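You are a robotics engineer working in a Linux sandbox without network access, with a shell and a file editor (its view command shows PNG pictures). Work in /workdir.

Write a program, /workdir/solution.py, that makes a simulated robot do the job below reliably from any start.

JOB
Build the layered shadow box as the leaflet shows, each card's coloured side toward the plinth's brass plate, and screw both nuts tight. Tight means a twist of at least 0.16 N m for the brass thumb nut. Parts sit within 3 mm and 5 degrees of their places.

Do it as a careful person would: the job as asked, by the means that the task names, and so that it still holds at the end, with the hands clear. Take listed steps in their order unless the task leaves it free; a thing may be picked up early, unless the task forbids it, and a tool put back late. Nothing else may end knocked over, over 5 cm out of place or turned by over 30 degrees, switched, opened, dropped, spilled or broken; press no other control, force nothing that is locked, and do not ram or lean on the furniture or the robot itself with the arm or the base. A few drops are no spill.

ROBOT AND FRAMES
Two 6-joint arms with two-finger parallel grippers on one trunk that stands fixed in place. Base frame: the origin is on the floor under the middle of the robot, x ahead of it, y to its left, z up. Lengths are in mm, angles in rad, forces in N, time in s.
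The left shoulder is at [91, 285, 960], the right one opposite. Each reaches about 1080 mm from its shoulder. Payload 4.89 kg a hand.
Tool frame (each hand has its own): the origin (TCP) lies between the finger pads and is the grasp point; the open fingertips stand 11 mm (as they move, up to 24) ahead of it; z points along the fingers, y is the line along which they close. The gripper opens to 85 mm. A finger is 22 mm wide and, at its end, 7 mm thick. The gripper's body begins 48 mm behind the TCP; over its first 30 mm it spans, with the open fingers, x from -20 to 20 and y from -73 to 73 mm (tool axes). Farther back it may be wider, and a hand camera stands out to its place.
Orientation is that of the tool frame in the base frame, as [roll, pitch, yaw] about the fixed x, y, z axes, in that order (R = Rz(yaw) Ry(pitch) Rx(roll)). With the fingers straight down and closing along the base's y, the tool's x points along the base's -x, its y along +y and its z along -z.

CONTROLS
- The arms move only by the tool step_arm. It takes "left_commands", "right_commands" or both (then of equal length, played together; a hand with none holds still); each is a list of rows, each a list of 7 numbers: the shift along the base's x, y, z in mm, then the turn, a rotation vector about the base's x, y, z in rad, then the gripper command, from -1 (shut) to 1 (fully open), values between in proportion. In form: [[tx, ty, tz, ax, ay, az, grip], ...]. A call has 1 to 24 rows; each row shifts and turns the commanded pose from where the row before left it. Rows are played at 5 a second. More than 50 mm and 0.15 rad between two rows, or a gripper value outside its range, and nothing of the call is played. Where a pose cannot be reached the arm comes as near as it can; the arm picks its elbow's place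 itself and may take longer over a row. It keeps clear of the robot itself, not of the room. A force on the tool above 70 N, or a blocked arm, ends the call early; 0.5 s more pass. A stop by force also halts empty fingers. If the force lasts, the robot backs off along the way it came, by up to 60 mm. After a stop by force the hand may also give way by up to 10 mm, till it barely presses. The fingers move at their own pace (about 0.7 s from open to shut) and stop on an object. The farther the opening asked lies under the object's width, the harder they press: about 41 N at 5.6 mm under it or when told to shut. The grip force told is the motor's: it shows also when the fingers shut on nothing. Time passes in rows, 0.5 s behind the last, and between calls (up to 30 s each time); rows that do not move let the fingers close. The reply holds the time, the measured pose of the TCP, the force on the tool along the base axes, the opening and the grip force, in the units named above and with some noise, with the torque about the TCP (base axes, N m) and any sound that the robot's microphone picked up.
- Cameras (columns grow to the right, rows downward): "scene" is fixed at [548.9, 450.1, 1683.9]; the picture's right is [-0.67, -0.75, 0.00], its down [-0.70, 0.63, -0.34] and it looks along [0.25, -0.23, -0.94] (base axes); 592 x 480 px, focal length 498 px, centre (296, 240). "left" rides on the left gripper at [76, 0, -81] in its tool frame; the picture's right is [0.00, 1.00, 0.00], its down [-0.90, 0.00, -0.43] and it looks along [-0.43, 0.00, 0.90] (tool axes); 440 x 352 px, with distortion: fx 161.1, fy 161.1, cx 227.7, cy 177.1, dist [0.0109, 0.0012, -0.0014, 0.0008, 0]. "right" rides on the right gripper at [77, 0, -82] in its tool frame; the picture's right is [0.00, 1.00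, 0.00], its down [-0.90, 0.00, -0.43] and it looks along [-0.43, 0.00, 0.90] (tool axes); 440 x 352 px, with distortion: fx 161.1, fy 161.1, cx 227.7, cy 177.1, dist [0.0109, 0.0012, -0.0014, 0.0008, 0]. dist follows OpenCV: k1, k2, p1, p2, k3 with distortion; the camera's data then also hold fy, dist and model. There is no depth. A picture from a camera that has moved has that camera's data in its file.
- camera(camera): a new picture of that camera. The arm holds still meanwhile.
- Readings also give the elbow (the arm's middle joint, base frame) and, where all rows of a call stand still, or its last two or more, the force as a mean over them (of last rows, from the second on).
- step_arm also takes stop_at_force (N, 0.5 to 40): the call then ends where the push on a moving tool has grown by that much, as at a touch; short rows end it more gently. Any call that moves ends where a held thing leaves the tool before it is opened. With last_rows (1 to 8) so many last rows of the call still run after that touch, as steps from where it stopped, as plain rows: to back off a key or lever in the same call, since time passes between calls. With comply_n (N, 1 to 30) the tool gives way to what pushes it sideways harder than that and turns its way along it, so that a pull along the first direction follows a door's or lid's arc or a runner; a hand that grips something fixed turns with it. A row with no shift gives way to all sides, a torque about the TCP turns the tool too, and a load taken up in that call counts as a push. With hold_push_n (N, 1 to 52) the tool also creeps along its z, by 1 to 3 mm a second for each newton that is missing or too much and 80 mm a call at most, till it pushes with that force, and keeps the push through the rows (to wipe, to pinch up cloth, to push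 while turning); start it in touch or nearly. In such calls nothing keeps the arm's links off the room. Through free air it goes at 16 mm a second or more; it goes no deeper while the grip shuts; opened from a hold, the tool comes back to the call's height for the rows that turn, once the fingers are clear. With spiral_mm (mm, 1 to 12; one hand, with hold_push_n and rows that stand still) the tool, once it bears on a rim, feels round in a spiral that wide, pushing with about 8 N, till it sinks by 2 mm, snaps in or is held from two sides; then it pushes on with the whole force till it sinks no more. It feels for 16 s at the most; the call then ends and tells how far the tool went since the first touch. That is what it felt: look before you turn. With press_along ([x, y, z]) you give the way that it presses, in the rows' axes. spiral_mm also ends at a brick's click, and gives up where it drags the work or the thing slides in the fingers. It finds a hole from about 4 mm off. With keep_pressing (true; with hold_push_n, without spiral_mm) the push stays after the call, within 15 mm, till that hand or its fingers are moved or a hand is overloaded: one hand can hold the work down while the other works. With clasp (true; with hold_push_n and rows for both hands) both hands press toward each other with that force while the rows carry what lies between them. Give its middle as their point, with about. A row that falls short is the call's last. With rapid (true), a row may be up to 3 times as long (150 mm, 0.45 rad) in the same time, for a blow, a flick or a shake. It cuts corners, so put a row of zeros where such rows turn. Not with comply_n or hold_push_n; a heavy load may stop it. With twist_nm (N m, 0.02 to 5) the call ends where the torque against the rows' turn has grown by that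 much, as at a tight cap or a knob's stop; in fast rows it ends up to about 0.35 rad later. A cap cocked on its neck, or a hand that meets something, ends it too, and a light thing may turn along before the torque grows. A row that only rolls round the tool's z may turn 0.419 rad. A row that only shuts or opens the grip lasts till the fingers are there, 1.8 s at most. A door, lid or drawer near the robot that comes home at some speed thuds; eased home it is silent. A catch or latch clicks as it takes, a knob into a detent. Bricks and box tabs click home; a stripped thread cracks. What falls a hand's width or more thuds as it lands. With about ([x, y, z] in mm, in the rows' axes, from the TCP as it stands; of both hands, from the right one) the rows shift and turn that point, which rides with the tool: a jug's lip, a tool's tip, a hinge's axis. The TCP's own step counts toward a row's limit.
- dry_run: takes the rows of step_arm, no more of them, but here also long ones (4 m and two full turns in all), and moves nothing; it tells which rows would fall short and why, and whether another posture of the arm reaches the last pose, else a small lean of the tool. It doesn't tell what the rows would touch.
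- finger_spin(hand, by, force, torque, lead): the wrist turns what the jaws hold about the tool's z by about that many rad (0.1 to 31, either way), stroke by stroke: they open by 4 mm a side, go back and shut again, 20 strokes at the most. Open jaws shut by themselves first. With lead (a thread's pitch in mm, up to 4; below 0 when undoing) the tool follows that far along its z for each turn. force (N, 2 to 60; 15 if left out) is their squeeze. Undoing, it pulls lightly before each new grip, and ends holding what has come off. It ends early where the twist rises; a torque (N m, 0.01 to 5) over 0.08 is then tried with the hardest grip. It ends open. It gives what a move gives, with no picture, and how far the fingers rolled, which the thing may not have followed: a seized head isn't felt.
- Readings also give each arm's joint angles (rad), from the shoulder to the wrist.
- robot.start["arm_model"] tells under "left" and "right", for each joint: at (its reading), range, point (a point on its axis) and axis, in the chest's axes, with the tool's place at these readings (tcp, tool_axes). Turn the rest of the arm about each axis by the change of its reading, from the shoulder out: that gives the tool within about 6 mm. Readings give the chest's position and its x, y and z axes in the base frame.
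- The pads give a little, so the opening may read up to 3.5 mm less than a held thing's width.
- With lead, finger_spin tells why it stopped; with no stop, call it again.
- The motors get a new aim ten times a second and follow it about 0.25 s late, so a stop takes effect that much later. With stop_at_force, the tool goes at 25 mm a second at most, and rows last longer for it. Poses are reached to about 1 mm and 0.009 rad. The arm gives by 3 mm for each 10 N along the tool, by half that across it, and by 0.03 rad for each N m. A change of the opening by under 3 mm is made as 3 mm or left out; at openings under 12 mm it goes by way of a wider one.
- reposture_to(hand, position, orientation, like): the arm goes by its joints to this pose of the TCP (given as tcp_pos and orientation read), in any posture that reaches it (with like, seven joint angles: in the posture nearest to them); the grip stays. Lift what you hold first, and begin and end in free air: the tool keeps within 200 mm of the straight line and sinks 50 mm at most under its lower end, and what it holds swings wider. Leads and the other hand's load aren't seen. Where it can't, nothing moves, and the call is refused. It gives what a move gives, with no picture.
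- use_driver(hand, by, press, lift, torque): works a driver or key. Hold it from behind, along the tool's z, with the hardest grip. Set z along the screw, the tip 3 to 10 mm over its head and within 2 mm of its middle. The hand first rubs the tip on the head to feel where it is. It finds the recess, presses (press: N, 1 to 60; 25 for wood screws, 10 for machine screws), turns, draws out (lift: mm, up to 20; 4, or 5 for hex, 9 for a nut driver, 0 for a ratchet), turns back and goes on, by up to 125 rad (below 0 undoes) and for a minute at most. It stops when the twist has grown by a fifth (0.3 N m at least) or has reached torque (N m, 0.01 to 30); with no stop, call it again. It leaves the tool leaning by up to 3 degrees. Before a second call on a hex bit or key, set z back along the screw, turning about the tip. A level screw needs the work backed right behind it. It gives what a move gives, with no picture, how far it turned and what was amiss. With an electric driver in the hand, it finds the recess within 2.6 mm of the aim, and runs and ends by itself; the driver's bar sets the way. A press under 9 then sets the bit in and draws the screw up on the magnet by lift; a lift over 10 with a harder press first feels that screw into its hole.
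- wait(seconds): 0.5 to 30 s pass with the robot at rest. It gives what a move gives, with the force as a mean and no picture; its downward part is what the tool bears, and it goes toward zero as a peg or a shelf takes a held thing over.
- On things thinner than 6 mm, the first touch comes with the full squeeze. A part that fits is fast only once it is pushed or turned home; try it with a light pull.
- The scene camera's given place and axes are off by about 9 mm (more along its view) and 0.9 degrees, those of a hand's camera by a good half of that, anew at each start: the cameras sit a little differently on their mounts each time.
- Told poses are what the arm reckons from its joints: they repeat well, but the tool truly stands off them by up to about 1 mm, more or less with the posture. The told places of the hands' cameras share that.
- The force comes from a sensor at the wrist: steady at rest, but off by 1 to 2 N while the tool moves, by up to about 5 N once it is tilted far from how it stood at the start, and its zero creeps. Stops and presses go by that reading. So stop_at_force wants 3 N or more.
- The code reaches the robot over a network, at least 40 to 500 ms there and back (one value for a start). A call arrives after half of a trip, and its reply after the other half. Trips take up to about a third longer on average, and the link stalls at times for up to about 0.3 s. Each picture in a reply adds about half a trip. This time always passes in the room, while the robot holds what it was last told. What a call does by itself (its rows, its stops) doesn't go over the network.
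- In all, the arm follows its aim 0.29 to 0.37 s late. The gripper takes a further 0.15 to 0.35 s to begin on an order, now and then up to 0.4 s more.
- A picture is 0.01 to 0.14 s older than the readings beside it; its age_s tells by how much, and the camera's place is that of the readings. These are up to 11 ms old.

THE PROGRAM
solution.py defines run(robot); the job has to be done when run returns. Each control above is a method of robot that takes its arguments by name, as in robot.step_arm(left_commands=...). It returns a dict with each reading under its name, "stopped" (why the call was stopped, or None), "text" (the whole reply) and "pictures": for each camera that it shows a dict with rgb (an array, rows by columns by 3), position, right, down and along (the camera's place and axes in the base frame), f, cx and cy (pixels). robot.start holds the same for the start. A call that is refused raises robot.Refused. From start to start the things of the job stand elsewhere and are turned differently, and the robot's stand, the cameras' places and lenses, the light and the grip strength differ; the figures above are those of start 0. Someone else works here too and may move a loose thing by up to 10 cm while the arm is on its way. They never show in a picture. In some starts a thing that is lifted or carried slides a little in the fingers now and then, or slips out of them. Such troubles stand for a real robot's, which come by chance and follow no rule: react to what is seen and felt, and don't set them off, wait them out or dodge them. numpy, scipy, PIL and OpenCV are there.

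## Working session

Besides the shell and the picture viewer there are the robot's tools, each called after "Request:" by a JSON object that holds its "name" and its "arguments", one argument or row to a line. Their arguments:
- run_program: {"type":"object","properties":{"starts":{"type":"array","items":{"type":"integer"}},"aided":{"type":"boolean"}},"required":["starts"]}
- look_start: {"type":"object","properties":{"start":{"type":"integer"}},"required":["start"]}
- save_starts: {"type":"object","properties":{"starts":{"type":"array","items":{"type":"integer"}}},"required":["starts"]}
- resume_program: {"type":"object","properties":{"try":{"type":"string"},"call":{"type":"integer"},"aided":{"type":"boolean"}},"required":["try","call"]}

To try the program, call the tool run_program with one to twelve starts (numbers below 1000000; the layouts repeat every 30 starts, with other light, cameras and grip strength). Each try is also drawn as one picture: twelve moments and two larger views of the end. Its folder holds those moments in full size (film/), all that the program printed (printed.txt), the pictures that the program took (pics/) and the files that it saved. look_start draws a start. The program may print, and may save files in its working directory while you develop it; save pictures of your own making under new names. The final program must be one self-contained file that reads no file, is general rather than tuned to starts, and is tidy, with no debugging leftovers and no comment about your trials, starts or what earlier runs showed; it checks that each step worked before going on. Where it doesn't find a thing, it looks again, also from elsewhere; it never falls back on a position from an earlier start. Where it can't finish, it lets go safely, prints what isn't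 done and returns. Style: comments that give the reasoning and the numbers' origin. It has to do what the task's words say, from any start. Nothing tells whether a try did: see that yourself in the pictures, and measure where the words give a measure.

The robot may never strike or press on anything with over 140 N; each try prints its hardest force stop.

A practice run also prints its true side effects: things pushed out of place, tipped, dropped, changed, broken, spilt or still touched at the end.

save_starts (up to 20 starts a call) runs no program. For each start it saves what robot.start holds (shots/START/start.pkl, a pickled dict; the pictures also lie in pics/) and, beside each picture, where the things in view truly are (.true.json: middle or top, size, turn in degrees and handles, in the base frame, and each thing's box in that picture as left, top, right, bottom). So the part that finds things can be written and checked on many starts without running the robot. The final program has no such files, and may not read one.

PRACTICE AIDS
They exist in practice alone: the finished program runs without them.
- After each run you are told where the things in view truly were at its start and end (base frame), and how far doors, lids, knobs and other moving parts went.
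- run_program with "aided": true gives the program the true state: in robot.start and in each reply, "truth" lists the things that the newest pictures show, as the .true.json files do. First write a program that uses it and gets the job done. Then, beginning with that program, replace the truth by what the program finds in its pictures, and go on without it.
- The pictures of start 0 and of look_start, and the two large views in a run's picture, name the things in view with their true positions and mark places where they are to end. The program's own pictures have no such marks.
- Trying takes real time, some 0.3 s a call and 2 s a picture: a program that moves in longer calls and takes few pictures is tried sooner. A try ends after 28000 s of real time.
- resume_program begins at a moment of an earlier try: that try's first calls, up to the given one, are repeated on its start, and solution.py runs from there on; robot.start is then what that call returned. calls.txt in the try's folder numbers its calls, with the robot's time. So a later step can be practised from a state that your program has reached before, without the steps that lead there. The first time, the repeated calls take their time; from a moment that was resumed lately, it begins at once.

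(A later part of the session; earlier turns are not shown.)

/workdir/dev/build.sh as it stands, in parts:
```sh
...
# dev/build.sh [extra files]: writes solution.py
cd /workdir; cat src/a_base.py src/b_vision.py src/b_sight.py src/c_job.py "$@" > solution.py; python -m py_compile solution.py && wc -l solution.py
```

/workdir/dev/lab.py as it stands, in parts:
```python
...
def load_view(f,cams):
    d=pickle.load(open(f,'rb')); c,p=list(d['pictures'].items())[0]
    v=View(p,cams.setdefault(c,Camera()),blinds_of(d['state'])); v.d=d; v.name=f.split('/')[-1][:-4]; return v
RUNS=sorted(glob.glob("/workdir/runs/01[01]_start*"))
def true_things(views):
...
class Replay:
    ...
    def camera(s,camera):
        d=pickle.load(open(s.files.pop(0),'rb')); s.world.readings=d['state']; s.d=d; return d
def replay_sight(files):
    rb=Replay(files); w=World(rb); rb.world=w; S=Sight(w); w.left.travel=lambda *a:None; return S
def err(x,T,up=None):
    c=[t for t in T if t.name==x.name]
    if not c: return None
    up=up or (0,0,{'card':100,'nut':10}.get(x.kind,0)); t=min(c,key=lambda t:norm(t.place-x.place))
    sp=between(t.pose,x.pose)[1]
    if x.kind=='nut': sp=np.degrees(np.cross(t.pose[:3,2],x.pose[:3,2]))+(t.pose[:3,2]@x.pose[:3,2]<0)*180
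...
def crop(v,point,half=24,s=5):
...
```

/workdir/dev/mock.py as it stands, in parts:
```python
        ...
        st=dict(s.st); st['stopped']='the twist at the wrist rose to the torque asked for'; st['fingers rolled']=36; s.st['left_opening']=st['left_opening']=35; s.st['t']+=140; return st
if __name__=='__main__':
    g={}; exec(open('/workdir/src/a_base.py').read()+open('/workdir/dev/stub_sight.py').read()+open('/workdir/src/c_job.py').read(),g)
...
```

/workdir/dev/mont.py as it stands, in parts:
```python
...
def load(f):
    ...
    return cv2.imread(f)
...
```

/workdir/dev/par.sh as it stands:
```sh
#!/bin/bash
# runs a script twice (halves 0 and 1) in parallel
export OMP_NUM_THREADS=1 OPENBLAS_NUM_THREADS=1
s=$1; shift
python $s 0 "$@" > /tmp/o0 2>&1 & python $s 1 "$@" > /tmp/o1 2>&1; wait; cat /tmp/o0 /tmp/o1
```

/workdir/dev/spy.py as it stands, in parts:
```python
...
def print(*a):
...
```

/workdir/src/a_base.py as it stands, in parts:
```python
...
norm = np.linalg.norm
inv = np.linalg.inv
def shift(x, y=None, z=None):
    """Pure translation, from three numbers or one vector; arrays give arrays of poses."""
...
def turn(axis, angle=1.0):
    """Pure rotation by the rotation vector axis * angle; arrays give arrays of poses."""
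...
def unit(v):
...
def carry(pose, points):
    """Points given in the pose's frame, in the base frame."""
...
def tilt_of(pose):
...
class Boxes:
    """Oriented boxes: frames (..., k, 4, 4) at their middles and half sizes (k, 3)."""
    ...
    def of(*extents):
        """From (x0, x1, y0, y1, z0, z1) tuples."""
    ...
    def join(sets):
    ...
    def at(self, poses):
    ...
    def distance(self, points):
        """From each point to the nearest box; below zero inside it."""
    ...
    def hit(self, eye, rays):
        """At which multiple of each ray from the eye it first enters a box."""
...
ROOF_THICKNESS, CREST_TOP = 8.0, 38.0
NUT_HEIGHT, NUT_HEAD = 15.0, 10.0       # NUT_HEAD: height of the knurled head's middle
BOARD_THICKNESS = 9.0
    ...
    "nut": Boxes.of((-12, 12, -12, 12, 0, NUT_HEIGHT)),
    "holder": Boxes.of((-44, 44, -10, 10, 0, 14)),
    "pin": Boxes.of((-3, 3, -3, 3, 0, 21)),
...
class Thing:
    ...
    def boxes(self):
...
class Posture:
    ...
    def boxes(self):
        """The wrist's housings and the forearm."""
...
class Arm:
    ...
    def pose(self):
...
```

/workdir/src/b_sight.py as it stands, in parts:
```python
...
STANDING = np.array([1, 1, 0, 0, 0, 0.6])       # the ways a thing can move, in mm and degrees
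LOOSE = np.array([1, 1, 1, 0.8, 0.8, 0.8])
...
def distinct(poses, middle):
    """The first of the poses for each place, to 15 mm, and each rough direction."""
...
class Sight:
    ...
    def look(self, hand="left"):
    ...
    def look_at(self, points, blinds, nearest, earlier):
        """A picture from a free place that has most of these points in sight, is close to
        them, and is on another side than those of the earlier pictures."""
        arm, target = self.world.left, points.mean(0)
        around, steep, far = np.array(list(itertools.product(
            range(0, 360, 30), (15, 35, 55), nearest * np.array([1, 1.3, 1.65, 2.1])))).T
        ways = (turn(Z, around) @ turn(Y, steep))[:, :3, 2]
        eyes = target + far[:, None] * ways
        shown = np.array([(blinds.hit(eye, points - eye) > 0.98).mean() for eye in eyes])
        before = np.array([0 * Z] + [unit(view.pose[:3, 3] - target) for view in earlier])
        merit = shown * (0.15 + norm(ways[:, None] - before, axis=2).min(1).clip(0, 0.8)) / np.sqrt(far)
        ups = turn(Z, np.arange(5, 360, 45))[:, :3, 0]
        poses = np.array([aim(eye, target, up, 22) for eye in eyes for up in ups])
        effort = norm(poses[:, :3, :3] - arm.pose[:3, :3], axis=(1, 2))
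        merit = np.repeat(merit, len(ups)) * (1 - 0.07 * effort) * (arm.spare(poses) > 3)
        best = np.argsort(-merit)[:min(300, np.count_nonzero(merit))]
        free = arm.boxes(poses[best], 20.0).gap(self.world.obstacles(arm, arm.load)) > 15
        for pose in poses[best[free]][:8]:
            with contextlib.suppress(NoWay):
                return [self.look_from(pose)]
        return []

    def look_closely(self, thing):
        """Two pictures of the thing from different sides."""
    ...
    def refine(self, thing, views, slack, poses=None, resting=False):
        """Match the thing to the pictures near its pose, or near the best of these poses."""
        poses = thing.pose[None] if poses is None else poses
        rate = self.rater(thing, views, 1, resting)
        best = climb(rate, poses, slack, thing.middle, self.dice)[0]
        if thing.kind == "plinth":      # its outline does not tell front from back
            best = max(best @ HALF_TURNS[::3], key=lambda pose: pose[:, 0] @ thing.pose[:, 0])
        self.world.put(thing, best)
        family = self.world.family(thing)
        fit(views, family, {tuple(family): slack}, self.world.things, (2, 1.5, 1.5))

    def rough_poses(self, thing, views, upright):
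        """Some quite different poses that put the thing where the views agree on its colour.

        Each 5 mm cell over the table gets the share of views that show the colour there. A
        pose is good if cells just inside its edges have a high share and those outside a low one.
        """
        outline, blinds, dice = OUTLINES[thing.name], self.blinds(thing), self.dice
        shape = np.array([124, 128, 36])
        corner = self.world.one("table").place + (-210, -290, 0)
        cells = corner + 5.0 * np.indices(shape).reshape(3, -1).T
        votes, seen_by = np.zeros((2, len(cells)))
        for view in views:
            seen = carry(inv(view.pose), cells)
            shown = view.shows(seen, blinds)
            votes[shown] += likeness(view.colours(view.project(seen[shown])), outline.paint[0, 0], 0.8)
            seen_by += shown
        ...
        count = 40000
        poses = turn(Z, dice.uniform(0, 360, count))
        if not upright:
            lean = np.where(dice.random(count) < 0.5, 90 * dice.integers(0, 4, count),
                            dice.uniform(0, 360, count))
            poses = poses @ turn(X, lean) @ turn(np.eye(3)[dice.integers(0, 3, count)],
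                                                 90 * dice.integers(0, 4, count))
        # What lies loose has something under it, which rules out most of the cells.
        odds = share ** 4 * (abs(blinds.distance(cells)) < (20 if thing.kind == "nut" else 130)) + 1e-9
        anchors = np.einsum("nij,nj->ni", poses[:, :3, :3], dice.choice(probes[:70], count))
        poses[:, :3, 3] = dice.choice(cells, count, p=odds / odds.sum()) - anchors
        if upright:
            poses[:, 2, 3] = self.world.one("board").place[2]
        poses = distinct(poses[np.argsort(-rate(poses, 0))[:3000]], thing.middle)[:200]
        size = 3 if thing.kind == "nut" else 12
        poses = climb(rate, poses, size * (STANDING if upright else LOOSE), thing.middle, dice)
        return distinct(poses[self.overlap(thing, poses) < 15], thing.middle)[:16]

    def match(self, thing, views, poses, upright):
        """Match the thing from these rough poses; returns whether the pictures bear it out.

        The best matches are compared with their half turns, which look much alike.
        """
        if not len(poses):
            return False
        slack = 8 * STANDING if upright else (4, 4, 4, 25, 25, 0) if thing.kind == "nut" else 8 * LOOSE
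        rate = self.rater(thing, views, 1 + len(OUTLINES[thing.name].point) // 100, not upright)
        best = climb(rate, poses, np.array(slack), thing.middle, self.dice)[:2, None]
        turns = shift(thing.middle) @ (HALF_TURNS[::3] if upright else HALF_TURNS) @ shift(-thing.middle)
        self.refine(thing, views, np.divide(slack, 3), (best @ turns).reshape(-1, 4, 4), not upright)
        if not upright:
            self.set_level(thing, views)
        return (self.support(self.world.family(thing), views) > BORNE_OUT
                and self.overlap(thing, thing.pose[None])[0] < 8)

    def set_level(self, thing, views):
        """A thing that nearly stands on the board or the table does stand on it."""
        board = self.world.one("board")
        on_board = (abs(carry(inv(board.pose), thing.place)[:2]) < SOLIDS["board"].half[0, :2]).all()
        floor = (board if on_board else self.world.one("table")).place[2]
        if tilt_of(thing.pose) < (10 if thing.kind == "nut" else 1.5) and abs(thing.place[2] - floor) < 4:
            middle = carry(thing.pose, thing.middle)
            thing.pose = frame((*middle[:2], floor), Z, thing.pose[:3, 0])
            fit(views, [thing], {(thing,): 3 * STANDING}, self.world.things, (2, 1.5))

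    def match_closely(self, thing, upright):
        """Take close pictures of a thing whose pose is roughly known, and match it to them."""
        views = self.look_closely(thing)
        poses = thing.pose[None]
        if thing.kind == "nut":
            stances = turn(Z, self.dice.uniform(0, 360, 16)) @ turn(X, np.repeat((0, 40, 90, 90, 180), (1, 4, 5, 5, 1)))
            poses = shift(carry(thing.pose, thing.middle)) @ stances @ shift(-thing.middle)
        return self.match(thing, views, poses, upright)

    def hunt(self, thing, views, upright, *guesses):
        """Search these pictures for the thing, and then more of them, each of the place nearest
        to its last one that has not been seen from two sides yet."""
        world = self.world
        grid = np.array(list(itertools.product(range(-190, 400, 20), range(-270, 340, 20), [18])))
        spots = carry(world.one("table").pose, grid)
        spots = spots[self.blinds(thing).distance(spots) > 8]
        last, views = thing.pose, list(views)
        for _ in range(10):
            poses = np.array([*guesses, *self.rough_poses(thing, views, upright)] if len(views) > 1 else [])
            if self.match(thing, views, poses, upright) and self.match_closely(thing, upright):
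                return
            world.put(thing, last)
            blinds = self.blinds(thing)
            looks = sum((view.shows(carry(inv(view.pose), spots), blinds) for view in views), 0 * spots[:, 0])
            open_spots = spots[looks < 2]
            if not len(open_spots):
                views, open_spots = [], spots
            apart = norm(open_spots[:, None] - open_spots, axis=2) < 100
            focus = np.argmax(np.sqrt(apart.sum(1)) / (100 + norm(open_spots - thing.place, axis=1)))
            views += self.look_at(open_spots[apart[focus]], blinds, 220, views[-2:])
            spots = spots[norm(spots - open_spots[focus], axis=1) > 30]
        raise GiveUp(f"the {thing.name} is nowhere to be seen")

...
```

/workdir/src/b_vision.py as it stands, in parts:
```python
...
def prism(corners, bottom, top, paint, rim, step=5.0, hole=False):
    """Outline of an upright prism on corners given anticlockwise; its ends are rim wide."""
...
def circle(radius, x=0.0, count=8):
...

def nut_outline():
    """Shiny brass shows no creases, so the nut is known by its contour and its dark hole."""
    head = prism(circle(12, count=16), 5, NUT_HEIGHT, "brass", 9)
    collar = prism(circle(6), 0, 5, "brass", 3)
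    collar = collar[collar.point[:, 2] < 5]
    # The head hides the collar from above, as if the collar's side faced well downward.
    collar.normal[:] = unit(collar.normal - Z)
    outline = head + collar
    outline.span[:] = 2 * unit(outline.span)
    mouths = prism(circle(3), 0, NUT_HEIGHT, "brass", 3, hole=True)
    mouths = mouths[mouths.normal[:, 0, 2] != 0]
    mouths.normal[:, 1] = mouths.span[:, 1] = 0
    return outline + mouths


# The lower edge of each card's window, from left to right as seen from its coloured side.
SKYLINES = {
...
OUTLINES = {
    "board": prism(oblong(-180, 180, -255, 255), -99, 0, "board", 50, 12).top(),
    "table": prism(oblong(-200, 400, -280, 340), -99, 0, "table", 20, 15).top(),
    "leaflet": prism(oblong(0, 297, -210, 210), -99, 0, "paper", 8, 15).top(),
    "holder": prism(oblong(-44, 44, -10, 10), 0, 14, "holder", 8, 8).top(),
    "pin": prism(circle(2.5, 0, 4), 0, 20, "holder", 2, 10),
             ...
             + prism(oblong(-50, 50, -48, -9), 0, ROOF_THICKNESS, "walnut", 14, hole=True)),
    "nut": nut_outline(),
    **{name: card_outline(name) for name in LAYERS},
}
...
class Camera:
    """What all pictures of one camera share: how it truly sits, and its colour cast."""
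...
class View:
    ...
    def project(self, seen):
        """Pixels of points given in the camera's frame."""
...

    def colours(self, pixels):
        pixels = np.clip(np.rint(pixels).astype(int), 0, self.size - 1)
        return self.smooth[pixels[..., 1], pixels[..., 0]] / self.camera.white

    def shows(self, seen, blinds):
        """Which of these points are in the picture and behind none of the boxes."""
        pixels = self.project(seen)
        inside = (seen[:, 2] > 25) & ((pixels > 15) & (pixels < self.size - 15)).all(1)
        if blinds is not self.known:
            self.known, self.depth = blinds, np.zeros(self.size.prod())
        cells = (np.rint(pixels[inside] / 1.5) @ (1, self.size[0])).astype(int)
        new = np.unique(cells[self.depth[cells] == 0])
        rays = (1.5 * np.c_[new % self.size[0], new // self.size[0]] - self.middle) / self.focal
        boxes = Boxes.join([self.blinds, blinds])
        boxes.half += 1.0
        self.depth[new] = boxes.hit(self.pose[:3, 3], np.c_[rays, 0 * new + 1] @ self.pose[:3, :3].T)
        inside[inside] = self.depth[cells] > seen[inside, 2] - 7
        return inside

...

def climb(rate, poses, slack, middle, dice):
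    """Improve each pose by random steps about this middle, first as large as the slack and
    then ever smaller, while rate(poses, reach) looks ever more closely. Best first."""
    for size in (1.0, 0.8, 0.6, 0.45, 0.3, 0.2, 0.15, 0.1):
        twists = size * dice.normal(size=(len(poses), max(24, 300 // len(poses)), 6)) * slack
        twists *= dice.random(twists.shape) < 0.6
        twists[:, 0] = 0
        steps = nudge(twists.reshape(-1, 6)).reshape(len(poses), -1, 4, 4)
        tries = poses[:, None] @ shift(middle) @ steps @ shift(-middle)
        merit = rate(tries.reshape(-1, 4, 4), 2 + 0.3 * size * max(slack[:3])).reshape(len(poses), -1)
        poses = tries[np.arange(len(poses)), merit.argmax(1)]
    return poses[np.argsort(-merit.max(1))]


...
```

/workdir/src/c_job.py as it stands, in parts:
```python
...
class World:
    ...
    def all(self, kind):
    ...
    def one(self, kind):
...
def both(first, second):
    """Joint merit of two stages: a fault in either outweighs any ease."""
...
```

View /tmp/n1.png

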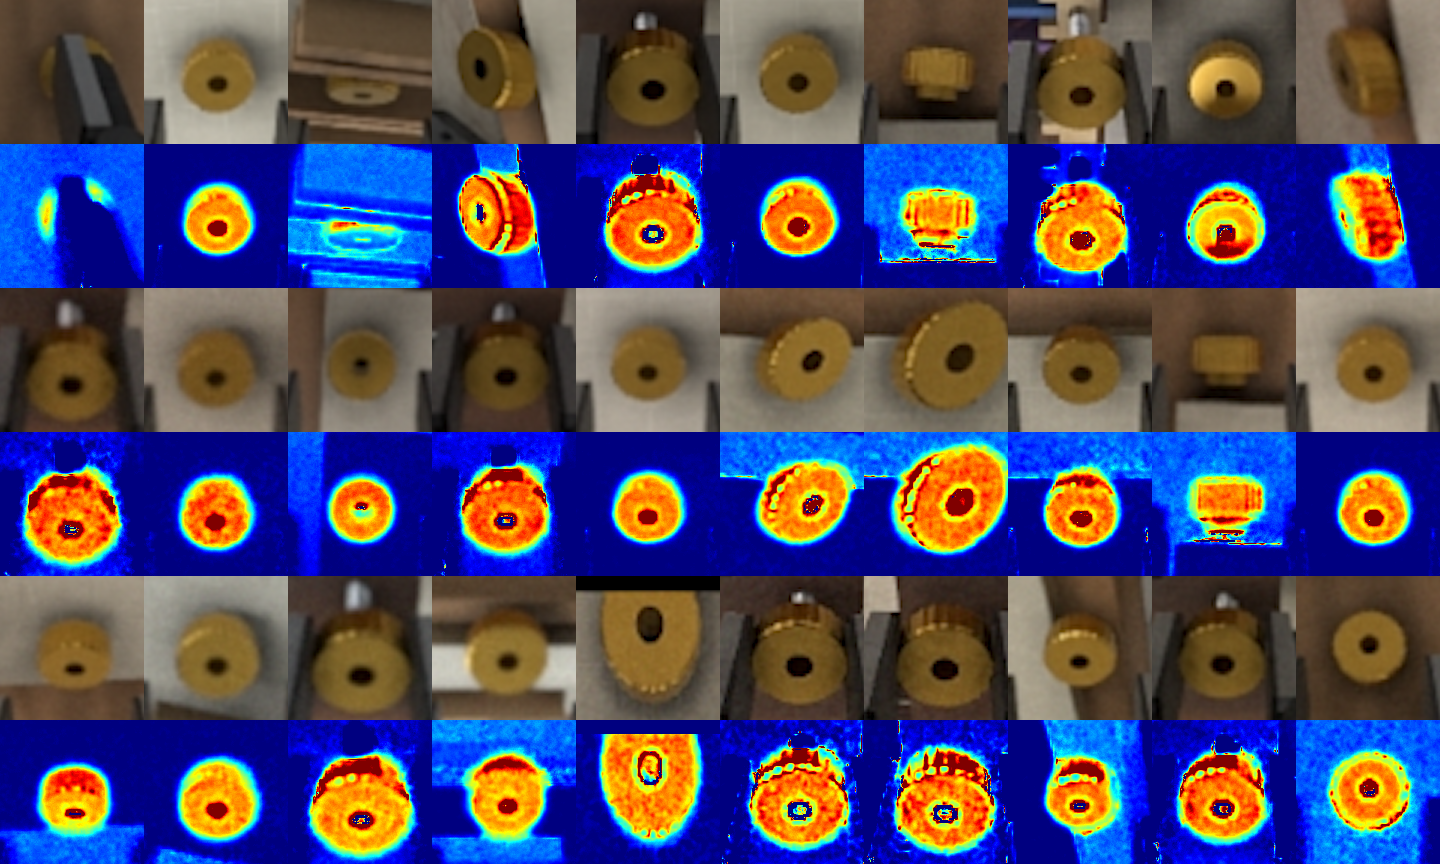

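```bash
cd /workdir; python - <<'E'
import re
p='src/b_vision.py'; s=open(p).read()
a=s.index('def nut_outline():'); b=s.index("# The lower edge of each card's window")
s=s[:a]+s[b:]
s=s.replace('''    "nut": nut_outline(),
''','''    "nut": prism(circle(12), NUT_COLLAR, NUT_HEIGHT, "brass", 9),
''')
s=s.replace('''    def colours(self, pixels):
''','''    def rays(self, pixels):
        """The ways, in the base frame and 1 mm deep, in which these pixels look."""
        return np.c_[(pixels - self.middle) / self.focal, np.ones(len(pixels))] @ self.pose[:3, :3].T

    def colours(self, pixels):
''')
s=s.replace('''        rays = (1.5 * np.c_[new % self.size[0], new // self.size[0]] - self.middle) / self.focal
''','''        rays = self.rays(1.5 * np.c_[new % self.size[0], new // self.size[0]])
''')
s=s.replace('''boxes.hit(self.pose[:3, 3], np.c_[rays, 0 * new + 1] @ self.pose[:3, :3].T)''','''boxes.hit(self.pose[:3, 3], rays)''')
s+='''

# ------------------------------------------------------------------------------- brass


def brassiness(colours):
    """From -1 to 1. Green exceeds blue by 0.37 of their sum in brass, by 0.13 in the table."""
    green, blue = colours[..., 1], colours[..., 2]
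    return np.clip(((green - blue) / (green + blue + 0.05) - 0.235) / 0.07, -1, 1)


class Brass:
    """The pixels around a place, to be compared with how a nut would fill them.

    Shiny brass shows no steady edges, but it is yellower than the board and the table, and
    the nut's hole is dark. Pixels that have something yellow behind them do not count.
    """

    def __init__(self, views, place, blinds, yellow):
        grid = np.array(list(itertools.product(np.arange(-25, 25.1, 1.25), repeat=2)))
        grid = grid[norm(grid, axis=1) <= 25]
        parts = []
        for view in views:
            eye, seen = view.pose[:3, 3], carry(inv(view.pose), place)
            scale = view.focal / max(seen[2], 25.0)
            pixels = view.project(seen) + scale * grid
            rays = unit(view.rays(pixels))
            depth = Boxes.join([view.blinds, blinds]).hit(eye, rays)
            good = ((pixels > 8) & (pixels < view.size - 8)).all(1) & (seen[2] > 25)
            good &= (depth > norm(seen) - 20) & (yellow.hit(eye, rays) > depth + 5)
            colours = view.colours(pixels)
            brass, green = brassiness(colours), colours[:, 1]
            usual = np.median(green[good & (brass > 0)]) if (good & (brass > 0)).any() else 0.01
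            dark = np.clip((0.75 - green / usual) / 0.3, 0, 1)
            weight = np.full(len(grid), min(1.25 * scale, 1.0) ** 2)
            parts.append(np.c_[np.tile(eye - place, (len(grid), 1)), rays, depth, brass, dark, weight][good])
        self.place, table = place, np.vstack(parts).astype(np.float32)
        self.eyes, self.rays = table[:, :3], table[:, 3:6]
        self.depth, self.brass, self.dark, self.weight = table[:, 6:].T

    def fill(self, poses):
        """For each pose, which pixels show the nut, and which of them its hole."""
        axis, foot = (a.astype(np.float32) for a in (poses[:, :3, 2], poses[:, :3, 3] - self.place))
        level = axis @ self.eyes.T - (axis * foot).sum(1, keepdims=True)
        rise = axis @ self.rays.T + 1e-6
        # The squared distance of a ray's point from the nut's axis is a t^2 + 2 b t + c.
        a = np.maximum(1 - rise ** 2, 1e-6)
        b = (self.eyes * self.rays).sum(1) - foot @ self.rays.T - level * rise
        c = (self.eyes ** 2).sum(1) - 2 * foot @ self.eyes.T + (foot ** 2).sum(1, keepdims=True) - level ** 2
        ends = [(height - level) / rise for height in (0, NUT_COLLAR, NUT_HEIGHT)]
        filled = False
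        for radius, low, high in ((6, *ends[:2]), (12, *ends[1:])):
            root = np.sqrt(np.maximum(b * b - a * (c - radius ** 2), 0))
            enter = np.maximum((-b - root) / a, np.minimum(low, high))
            filled |= (enter < np.minimum((root - b) / a, np.maximum(low, high))) & (enter < self.depth + 1)
        near = np.minimum(ends[0], ends[2])
        return filled, filled & ((a * near + 2 * b) * near + c < 3 ** 2)

    def rate(self, poses, _=None):
        filled, hole = self.fill(poses)
        return filled @ (self.weight * self.brass) + hole @ (self.weight * (4 * self.dark - 1 - self.brass))

    def support(self, pose):
        """The share, of all pixels that are brass or should be, of those that are both."""
        filled, brass = self.fill(pose[None])[0][0], self.brass > 0
        return self.weight[filled & brass].sum() / max(self.weight[filled | brass].sum(), 40)


def dropping(place, blinds):
    """A function that lowers or raises nut poses near this place until they touch the ground."""
    cells = np.indices((81, 81)).reshape(2, -1).T - 40
    ground = 200 - blinds.hit(place + np.c_[cells, np.full(len(cells), 200)], np.tile(-Z, (len(cells), 1)))
    ground = np.maximum(ground, -300).reshape(81, 81)
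    skin = np.vstack([np.c_[circle(radius, count=20), np.full(20, height)] for radius, height in (
        (6, 0), (9, NUT_COLLAR), (12, NUT_COLLAR), (12, NUT_HEAD), (12, NUT_HEIGHT), (7, NUT_HEIGHT))])

    def drop(poses):
        points = skin @ poses[:, :3, :3].transpose(0, 2, 1) + (poses[:, None, :3, 3] - place)
        index = np.clip(np.rint(points[..., :2]).astype(int) + 40, 0, 80)
        return shift(0, 0, (ground[index[..., 0], index[..., 1]] - points[..., 2]).max(1)) @ poses

    return drop
'''
open(p,'w').write(s)
p='src/a_base.py'; s=open(p).read()
s=s.replace('''NUT_HEIGHT, NUT_HEAD = 15.0, 10.0       # NUT_HEAD: height of the knurled head's middle''','''NUT_COLLAR, NUT_HEAD, NUT_HEIGHT = 5.0, 10.0, 15.0      # the head's underside, middle and top''')
s=s.replace('''    "holder": Boxes.of((-44, 44, -10, 10, 0, 14)),''','''    "holder": Boxes.of((-44, 44, -10, -2, 0, 14), (-44, 44, 2, 10, 0, 14)),''')
open(p,'w').write(s)

p='src/b_sight.py'; s=open(p).read()
s=s.replace('''        merit = shown * (0.15 + norm(ways[:, None] - before, axis=2).min(1).clip(0, 0.8)) / np.sqrt(far)''','''        merit = shown ** 2 * (0.2 + norm(ways[:, None] - before, axis=2).min(1).clip(0, 0.7)) / far''')
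s=s.replace('''        odds = share ** 4 * (abs(blinds.distance(cells)) < (20 if thing.kind == "nut" else 130)) + 1e-9''','''        odds = share ** 4 * (abs(blinds.distance(cells)) < 130) + 1e-9''')
s=s.replace('''        size = 3 if thing.kind == "nut" else 12
        poses = climb(rate, poses, size * (STANDING''','''        poses = climb(rate, poses, 12 * (STANDING''')
s=s.replace('''        outline, blinds, dice = OUTLINES[thing.name], self.blinds(thing), self.dice
''','''        if thing.kind == "nut":
            return self.brass_spots(thing, views)
        outline, blinds, dice = OUTLINES[thing.name], self.blinds(thing), self.dice
''')
s=s.replace('''        slack = 8 * STANDING if upright else (4, 4, 4, 25, 25, 0) if thing.kind == "nut" else 8 * LOOSE
''','''        if thing.kind == "nut":
            return self.match_nut(thing, views, poses)
        slack = 8 * (STANDING if upright else LOOSE)
''')
s=s.replace("climb(rate, poses, np.array(slack), thing.middle","climb(rate, poses, slack, thing.middle").replace("np.divide(slack, 3)","slack / 3")
s=s.replace('''tilt_of(thing.pose) < (10 if thing.kind == "nut" else 1.5) and''','''tilt_of(thing.pose) < 1.5 and''')
a=s.index('    def match_closely('); b=s.index('    def hunt(')
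s=s[:a]+'''    # -- matching a nut

    def yellow(self, nut):
        """The boxes of what could pass for this nut: the leaflet has brass in its drawings."""
        world = self.world
        return Boxes.join([Boxes.of((-37, 37, -64, -61, 2, 18)).at(world.one("plinth").pose)] + [
            Boxes(thing.boxes.frames, thing.boxes.half + 1.5) for thing in world.things
            if thing.name in ("nut", "yellow card", "leaflet") and thing is not nut])

    def brass_around(self, nut, views, pose):
        return Brass(views, carry(pose, nut.middle), self.blinds(nut), self.yellow(nut))

    def brass_spots(self, nut, views):
        """Upright poses for the nut on what lies behind each brass patch in the pictures."""
        blinds, yellow, poses = self.blinds(nut), self.yellow(nut), []
        for view in views:
            brass = brassiness(view.smooth / view.camera.white) > 0.3
            _, _, sizes, middles = cv2.connectedComponentsWithStats(brass.astype(np.uint8))
            eye, rays = view.pose[:3, 3], view.rays(middles[1:])
            depth = blinds.hit(eye, rays).clip(0, 1000)
            area = sizes[1:, cv2.CC_STAT_AREA] * (depth / view.focal) ** 2      # all of it has 300 to 600
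            good = (area > 60) & (area < 1500) & (depth < 700) & (rays[:, 2] < -0.2)
            good &= np.minimum(yellow.hit(eye, rays) - 5, view.blinds.hit(eye, rays)) > depth
            poses += list(shift((eye + (depth + NUT_HEAD / rays[:, 2])[:, None] * rays - NUT_HEAD * Z)[good]))
        return distinct(np.reshape(poses, (-1, 4, 4)), nut.middle)

    def match_nut(self, nut, views, poses):
        """Rest the nut upright at each of these places, and at the best one in all stances."""
        def rest(near, starts, slack):
            brass = self.brass_around(nut, views, near)
            drop = dropping(brass.place, self.blinds(nut))
            poses = shift(brass.place) @ starts @ shift(-nut.middle)
            poses = drop(climb(lambda poses, _: brass.rate(drop(poses)), poses, slack, nut.middle, self.dice, 100))
            return brass.rate(poses[:1])[0], brass.support(poses[0]), poses[0]

        upright = np.eye(4)[None]
        options = [rest(pose, upright, 5 * STANDING) for pose in poses[:12]]
        near = max(options, key=lambda option: option[0])[2]
        stances = turn(Z, np.arange(0, 720, 50)) @ turn(Y, np.repeat((35, 90, 180), (7, 7, 1)))
        standing, askew = rest(near, upright, 2 * STANDING), rest(near, stances, np.array([3, 3, 3, 15, 15, 0]))
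        self.last = standing[:2], askew[:2], tilt_of(askew[2])
        # A few degrees of tilt always fit a little better, as they make up for small errors.
        _, support, nut.pose = askew if tilt_of(askew[2]) > 12 and askew[0] > 1.03 * standing[0] else standing
        return support > 0.55

    # -- searching

'''+s[b:]
s=s.replace('''            if self.match(thing, views, poses, upright) and self.match_closely(thing, upright):
''','''            if (self.match(thing, views, poses, upright)
                    and self.match(thing, self.look_closely(thing), thing.pose[None], upright)):
''')
open(p,'w').write(s)
p='src/b_vision.py'; s=open(p).read()
s=s.replace("def climb(rate, poses, slack, middle, dice):","def climb(rate, poses, slack, middle, dice, effort=300):").replace("max(24, 300 // len(poses))","max(24, effort // len(poses))")
open(p,'w').write(s)
E
cat > /tmp/n2.py <<'E'
# nut search on survey views (true scenery), then stance from the saved close views
exec(open('/workdir/dev/lab.py').read())
half=int(sys.argv[1])
cal={}
for h in (0,1): cal.update(pickle.load(open('/tmp/selfcal%d.pkl'%h,'rb')))
for run in RUNS[half::2]:
    S=replay_sight([]); w=S.world; S.cameras['left'].pose,S.cameras['left'].white=cal[run]
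    files=sorted(glob.glob(run+'/*.pkl')); views=[load_view(f,S.cameras) for f in files[:6]]
    T=true_things(views); w.things=[t for t in T if t.kind!='nut']
    for k in range(2):
        nut=Thing('nut','nut',np.eye(4)); t0=time.time(); poses=S.rough_poses(nut,views,False); ok=S.match(nut,views,poses,False)
        print(run[-2:],len(poses),ok,nut.place,'tilt %.0f'%tilt_of(nut.pose),err(nut,T),np.r_[S.last[0],S.last[1],S.last[2]],'%.0fs'%(time.time()-t0),flush=True)
        if ok: w.things.append(nut)
E
dev/par.sh /tmp/n2.py
```

```text
t0 3 True [633.72 558.68 740.  ] tilt 0 [-1.28 -0.32 -0.    0.    0.    0.  ] [398.38   0.93 396.5    0.92   1.82] 2s
t0 2 True [829.31 419.81 762.29] tilt 95 [ -2.64  -0.69   2.4  182.88 123.   180.  ] [34.58  0.62 57.43  0.76 95.11] 1s
31 3 True [826.64 372.51 757.66] tilt 65 [ -0.71   0.27   2.87 -50.21 -13.42   0.  ] [160.56   0.67 192.88   0.72  65.1 ] 1s
31 2 True [828.16 514.29 754.9 ] tilt 102 [  0.55  -3.44   0.79 -12.1    0.    -2.27] [103.7    0.84 122.89   0.87 102.19] 1s
38 5 True [608.89 395.51 749.37] tilt 69 [  0.29  -1.48   1.06   4.11 -25.25   3.84] [151.71   0.79 179.87   0.85  69.39] 1s
38 4 True [761.82 536.79 760.13] tilt 82 [ -1.04  -2.01   2.61   4.57 -56.48   0.  ] [36.17  0.68 70.98  0.81 81.51] 1s
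43 6 True [685.69 549.8  749.  ] tilt 0 [-1.31  0.8  -0.    0.    0.    0.  ] [552.16   0.84 564.19   0.88  88.55] 2s
43 4 True [613.87 532.11 762.21] tilt 95 [ -0.18  -2.47   2.37 183.36 237.   180.  ] [150.28   0.7  179.7    0.76  94.78] 1s
48 4 True [672.87 479.47 751.14] tilt 21 [-1.85  0.88  1.48 -8.09 18.75  0.  ] [522.41   0.75 567.74   0.8   20.87] 1s
48 3 True [631.45 518.76 755.03] tilt 103 [ -0.96  -0.4    0.81 -12.7   -0.    36.76] [227.02   0.85 270.11   0.86 102.81] 1s
51 7 True [687.85 379.23 766.33] tilt 167 [ -0.47   2.79  -2.41 171.02 189.65 180.  ] [628.74   0.75 650.71   0.78 166.7 ] 2s
51 6 False [846.64 437.17 763.  ] tilt 0 [-110.36   26.17   14.      0.      0.      0.  ] [ 0.    0.    0.    0.   35.79] 2s
57 4 True [705.51 466.54 764.64] tilt 106 [ -0.84  -1.05   2.88 234.95 183.71 180.  ] [235.27   0.65 337.22   0.73 106.  ] 1s
57 2 True [660.24 555.42 747.08] tilt 55 [ 2.08  0.68  0.23 -4.54 -3.68 -5.61] [ 49.43   0.61 136.24   0.77  55.03] 1s
t3 9 True [653.33 560.48 740.  ] tilt 0 [-1.67  0.48 -0.    0.    0.    0.  ] [584.44   0.92 585.72   0.94   5.26] 4s
t3 7 True [599.67 322.21 741.93] tilt 19 [-1.9   0.96  0.17 -8.9  10.79 -4.53] [214.88   0.78 224.77   0.84  18.8 ] 2s
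37 6 True [646.45 524.85 740.  ] tilt 0 [-0.55  1.85 -0.    0.    0.    0.  ] [554.12   0.87 553.81   0.87   0.31] 1s
37 5 False [873.65 420.52 763.  ] tilt 0 [-20.35 -21.48  14.     0.     0.     0.  ] [ 0.    0.    0.    0.   43.88] 2s
39 7 True [723.11 513.58 750.87] tilt 18 [ -1.89  -0.04   1.37 -13.66  11.46   0.  ] [663.46   0.79 696.01   0.83  18.13] 1s
39 6 False [896.43 497.02 763.  ] tilt 0 [-51.57 -16.98  14.     0.     0.     0.  ] [ 0.    0.    0.    0.   45.52] 2s
47 6 True [610.98 317.77 749.  ] tilt 0 [-2.02 -0.23 -0.    0.    0.    0.  ] [246.95   0.76 249.96   0.76   4.93] 1s
47 4 True [941.82 539.84 751.81] tilt 88 [ -2.94  -3.42   2.17 -55.8   12.86   0.  ] [ 96.88   0.76 106.27   0.74  87.95] 1s
49 2 True [679.33 496.39 757.66] tilt 65 [ -0.69   0.21   2.95 -50.53  11.3    0.  ] [470.68   0.7  568.03   0.77  64.65] 1s
49 1 True [609.05 549.53 748.01] tilt 61 [  0.26  -0.39   0.25   3.46 -11.49   3.98] [ 45.07   0.6  153.72   0.75  60.75] 1s
54 9 True [605.37 444.49 743.65] tilt 37 [ -0.06  -1.63   0.27 -15.34 -11.44  -6.2 ] [177.4    0.72 212.28   0.78  37.5 ] 2s
54 8 True [777.37 546.57 751.81] tilt 88 [ -2.8   -3.65   2.13 -10.22  56.35   0.  ] [103.85   0.83 110.93   0.82  88.13] 2s
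58 7 True [620.93 501.41 749.  ] tilt 0 [-2.07  1.41 -0.    0.    0.    0.  ] [277.17   0.85 276.95   0.85   4.48] 1s
58 6 True [952.89 301.43 766.44] tilt 117 [ -1.77   1.22   2.97 129.63 170.49 180.  ] [110.56   0.69 136.11   0.79 116.54] 1s
```

```bash
cd /workdir; cat > /tmp/n3.py <<'E'
exec(open('/workdir/dev/lab.py').read())
cal={}
for h in (0,1): cal.update(pickle.load(open('/tmp/selfcal%d.pkl'%h,'rb')))
def show(S,nut,v,pose,s=4):
    B=S.brass_around(nut,[v],pose); f,h=B.fill(pose[None]); c=crop(v,B.place,18,s)
    p0=v.project(carry(inv(v.pose),B.place)); px=v.project(B.rays@v.pose[:3,:3]*100)
    m=np.zeros_like(c)
    for p,ff,hh,b,d in zip(px,f[0],h[0],B.brass,B.dark):
        q=tuple(np.rint((p-p0+18)*s).astype(int).tolist()); cv2.circle(m,q,2,(int(255*hh),int(60+150*ff),int(127+127*b)),-1)
    return np.vstack([c,m])
if __name__=='__main__':
  rows=[]
  for run in [r for r in RUNS if r[-2:] in('31','49','57')]:
    S=replay_sight([]); w=S.world; S.cameras['left'].pose,S.cameras['left'].white=cal[run]
    files=sorted(glob.glob(run+'/*.pkl')); views=[load_view(f,S.cameras) for f in files[:6]]
    T=true_things(views); w.things=T; ims=[]
    for nut in w.all('nut'):
        for v in views:
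            if len(S.brass_around(nut,[v],nut.pose).brass)>200: ims.append(show(S,nut,v,nut.pose))
    ims=(ims+[0*ims[0]]*10)[:10]; rows.append(np.hstack(ims))
  cv2.imwrite('/tmp/n3.png',np.vstack(rows))
E
python /tmp/n3.py
```

```text
(no output)
```

View /tmp/n3.png

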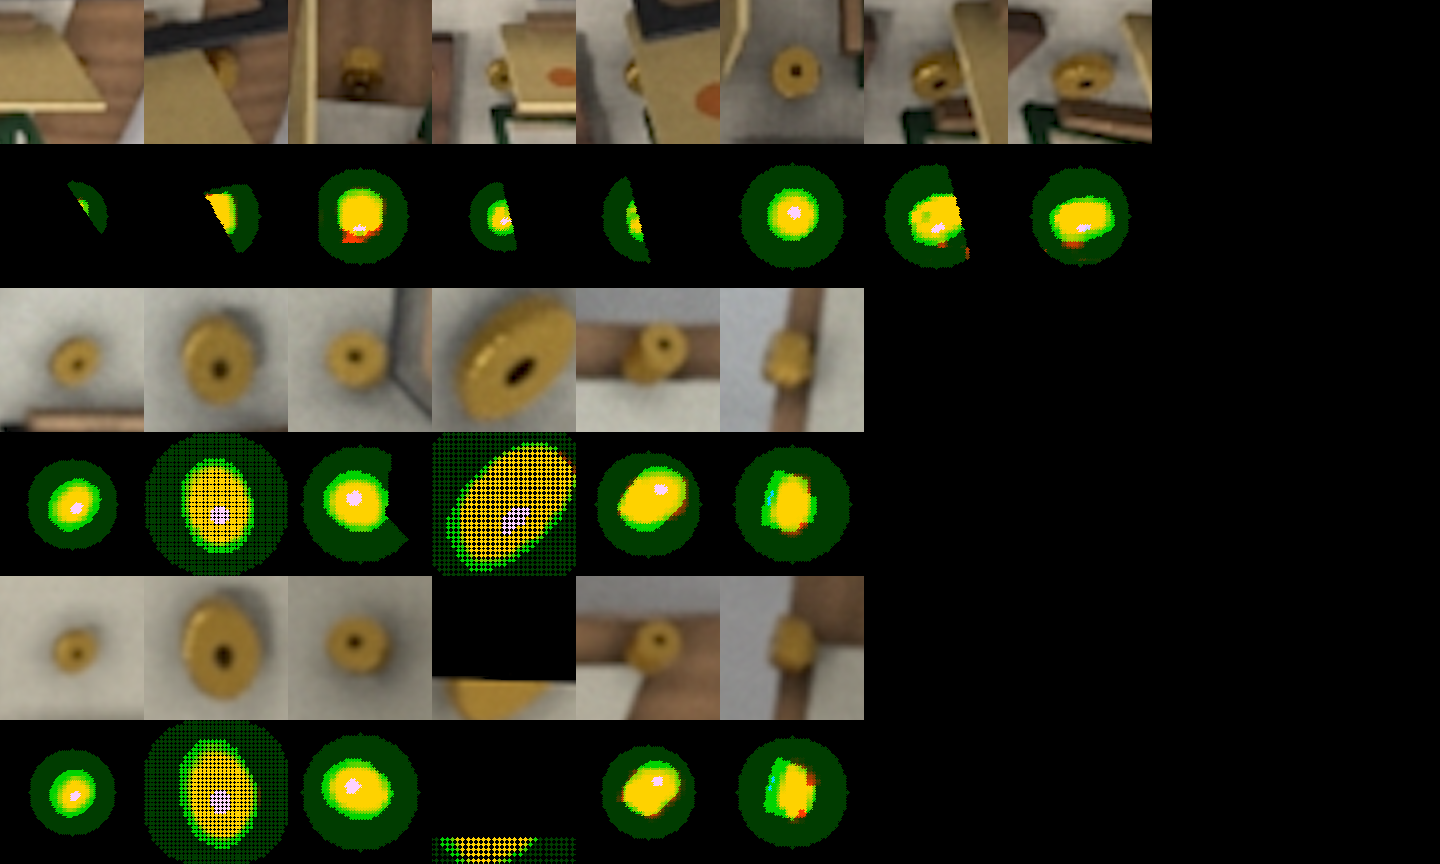

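```bash
cd /workdir; python - <<'E'
p='src/b_vision.py'; s=open(p).read()
a=s.index('def brassiness('); b=s.index('class Brass:')
s=s[:a]+'''def brass_shares(view):
    """For each pixel, from 0 to 1, how much of it shows brass.

    Green exceeds blue by 0.37 of their sum in brass and by 0.13 in the table. At a patch's
    blurred rim, the green that the background does not explain is compared with that inside.
    """
    def near(values, where, reach):
        total, count = (cv2.GaussianBlur(np.float32(a), (0, 0), reach) for a in (values * where, where))
        return (total + 1e-6) / (count + 1e-6)

    _, green, blue = np.moveaxis(view.smooth / view.camera.white, 2, 0)
    core = green - blue > 0.24 * (green + blue) + 0.015
    rim = cv2.dilate(np.uint8(core), np.ones((5, 5), np.uint8)) > 0
    green, blue = green ** 2.2, blue ** 2.2
    excess = green - blue * np.clip(near(green, ~rim, 3) / near(blue, ~rim, 3), 0.8, 2)
    return rim * np.clip(excess / near(excess, core, 1.5), 0, 1)


'''+s[b:]
s=s.replace('''            colours = view.colours(pixels)
            brass, green = brassiness(colours), colours[:, 1]
''','''            brass, green = (cv2.remap(np.float32(image), np.float32(pixels[None]), None, cv2.INTER_LINEAR)[0]
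                            for image in (brass_shares(view), view.smooth[..., 1]))
            brass = np.clip(5 * (brass - 0.5), -1, 1)
''')
open(p,'w').write(s)
p='src/b_sight.py'; s=open(p).read()
s=s.replace('''            brass = brassiness(view.smooth / view.camera.white) > 0.3
            _, _, sizes, middles = cv2.connectedComponentsWithStats(brass.astype(np.uint8))''','''            _, _, sizes, middles = cv2.connectedComponentsWithStats(np.uint8(brass_shares(view) > 0.5))''')
open(p,'w').write(s)
E
python /tmp/n3.py; dev/par.sh /tmp/n2.py
```

```text
t0 38 True [634.18 559.05 740.  ] tilt 0 [-0.82  0.05 -0.    0.    0.    0.  ] [413.58   0.91 413.39   0.91   0.75] 4s
t0 36 True [814.12 421.32 755.62] tilt 54 [ 0.04 -0.17  2.54  8.55 45.4   0.  ] [79.51  0.83 85.78  0.92 53.74] 3s
31 45 True [825.46 380.69 749.  ] tilt 0 [ 0.46 -0.31 -0.    0.    0.    0.  ] [396.32   0.87 394.87   0.87   1.6 ] 4s
31 44 False [692.1   53.63 846.21] tilt 43 [-127.85 -322.76   94.5   -26.4    28.99    0.  ] [-29.34   0.     0.     0.    43.18] 4s
38 9 True [606.34 395.31 745.09] tilt 46 [-0.08 -1.3   0.26  2.57 -2.48  2.4 ] [249.22   0.9  263.15   0.91  45.59] 3s
38 8 True [744.94 537.21 757.53] tilt 64 [ 0.64 -2.93  2.96 12.22 49.87  0.  ] [ 98.43   0.87 105.36   0.91  63.65] 2s
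43 33 True [685.55 548.85 749.  ] tilt 0 [-1.45 -0.15 -0.    0.    0.    0.  ] [734.76   0.91 733.96   0.91   0.89] 3s
43 31 True [622.79 533.17 749.  ] tilt 0 [-1.21 -0.83 -0.    0.    0.    0.  ] [293.61   0.88 292.97   0.88   0.29] 3s
48 36 True [677.4  481.51 749.  ] tilt 0 [-0.6   1.51 -0.    0.    0.    0.  ] [928.06   0.93 931.56   0.93   2.14] 3s
48 35 True [631.67 518.22 756.37] tilt 110 [ -0.92  -1.56   0.98 -19.4   -0.    37.75] [305.22   0.79 326.83   0.76 109.79] 3s
51 50 True [688.98 379.45 749.  ] tilt 0 [-1.02  1.45 -0.    0.    0.    0.  ] [1020.7     0.88 1025.55    0.88    7.01] 3s
51 49 False [679.88  50.7  845.  ] tilt 0 [ -10.12 -327.3    96.      0.      0.      0.  ] [ 0.    0.    0.    0.   35.65] 3s
57 7 True [707.03 459.11 749.  ] tilt 0 [ 0.03  1.11 -0.    0.    0.    0.  ] [657.84   0.88 660.49   0.89   2.24] 2s
57 5 True [659.24 555.9  746.49] tilt 53 [ 1.3   0.84 -0.01 -3.41 -1.36 -4.22] [160.32   0.78 229.42   0.9   52.57] 1s
t3 42 True [653.35 560.44 740.  ] tilt 0 [-1.65  0.44 -0.    0.    0.    0.  ] [600.77   0.91 600.25   0.91   3.87] 3s
t3 40 True [595.62 323.61 760.88] tilt 165 [ -0.68   0.29  -0.01 181.62 167.97 180.83] [272.46   0.8  286.71   0.84 165.01] 3s
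37 46 True [646.51 524.58 740.  ] tilt 0 [-0.49  1.58 -0.    0.    0.    0.  ] [538.17   0.75 537.14   0.75   1.49] 4s
37 45 False [732.43 421.49 764.36] tilt 26 [  87.73 -105.17   23.38   20.94   13.14    0.  ] [-343.76    0.1     0.      0.     25.56] 3s
39 48 True [726.35 516.89 749.  ] tilt 0 [-0.65  0.89 -0.    0.    0.    0.  ] [1035.58    0.91 1033.11    0.91    0.89] 3s
39 47 False [730.21  77.21 845.  ] tilt 0 [   3.21 -438.79   96.      0.      0.      0.  ] [ 0.    0.    0.    0.   35.65] 3s
47 43 True [611.83 316.91 749.  ] tilt 0 [-1.17 -1.09 -0.    0.    0.    0.  ] [409.15   0.88 413.09   0.88   5.75] 3s
47 41 True [947.36 553.5  740.  ] tilt 0 [ 0.36  0.5  -0.    0.    0.    0.  ] [110.64   0.71 113.79   0.7   89.98] 3s
49 3 True [681.37 505.42 749.  ] tilt 0 [-0.63  0.42 -0.    0.    0.    0.  ] [977.76   0.9  978.65   0.91   3.29] 1s
49 2 True [608.01 549.05 746.42] tilt 52 [-0.    0.23 -0.09 -0.69 -3.21 -0.79] [194.25   0.76 285.01   0.89  52.22] 1s
54 42 True [602.56 447.98 741.73] tilt 16 [-0.3  -0.86  0.02 -0.82  5.79 -0.33] [299.89   0.85 332.7    0.89  16.22] 3s
54 41 True [789.94 552.42 740.  ] tilt 0 [-0.06  0.42 -0.    0.    0.    0.  ] [137.57   0.86 139.02   0.84 155.07] 3s
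58 43 True [621.5  500.93 749.  ] tilt 0 [-1.5   0.93 -0.    0.    0.    0.  ] [370.81   0.89 372.06   0.9    2.28] 3s
58 42 True [952.56 308.7  749.  ] tilt 0 [-0.44 -0.3  -0.    0.    0.    0.  ] [273.96   0.83 274.94   0.82  10.27] 3s
```

View /tmp/n3.png

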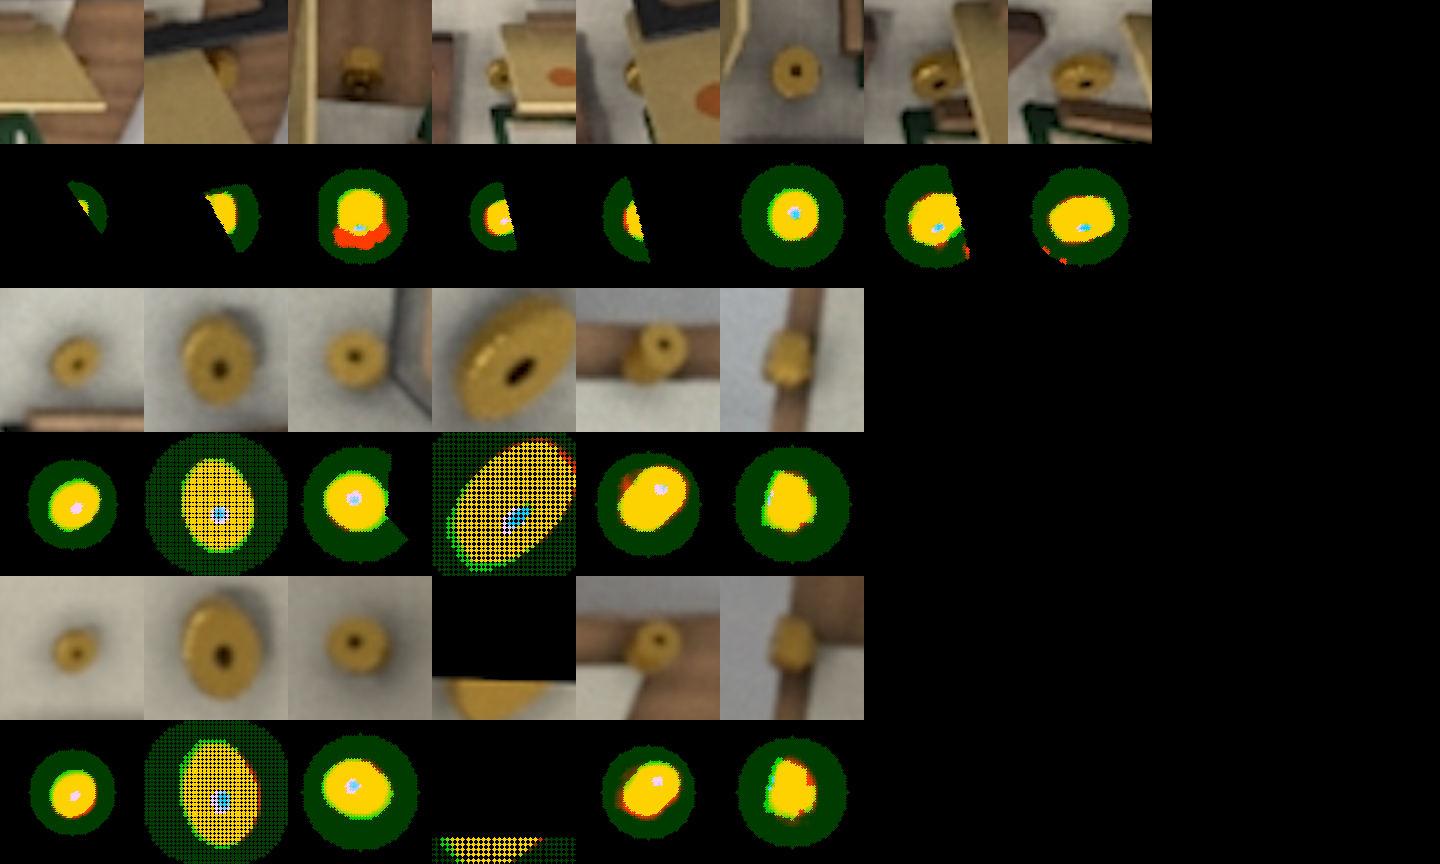

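```bash
cd /workdir; cat > /tmp/n4.py <<'E'
exec(open('/workdir/dev/lab.py').read())
cal={}
for h in (0,1): cal.update(pickle.load(open('/tmp/selfcal%d.pkl'%h,'rb')))
ims=[]
for run in [r for r in RUNS if r[-2:] in('51','37','39')]:
    cams={'left':Camera()}; cams['left'].pose,cams['left'].white=cal[run]; row=[]
    for f in sorted(glob.glob(run+'/*.pkl'))[1:4]:
        v=load_view(f,cams); im=(v.smooth[...,::-1]*255).astype(np.uint8).copy(); m=brass_shares(v)>.5
        im[m]=(im[m]*.4+np.array([150,0,150])).astype(np.uint8); row.append(im)
    ims.append(np.hstack(row))
cv2.imwrite('/tmp/n4.png',np.vstack(ims))
E
python /tmp/n4.py
```

```text
(no output)
```

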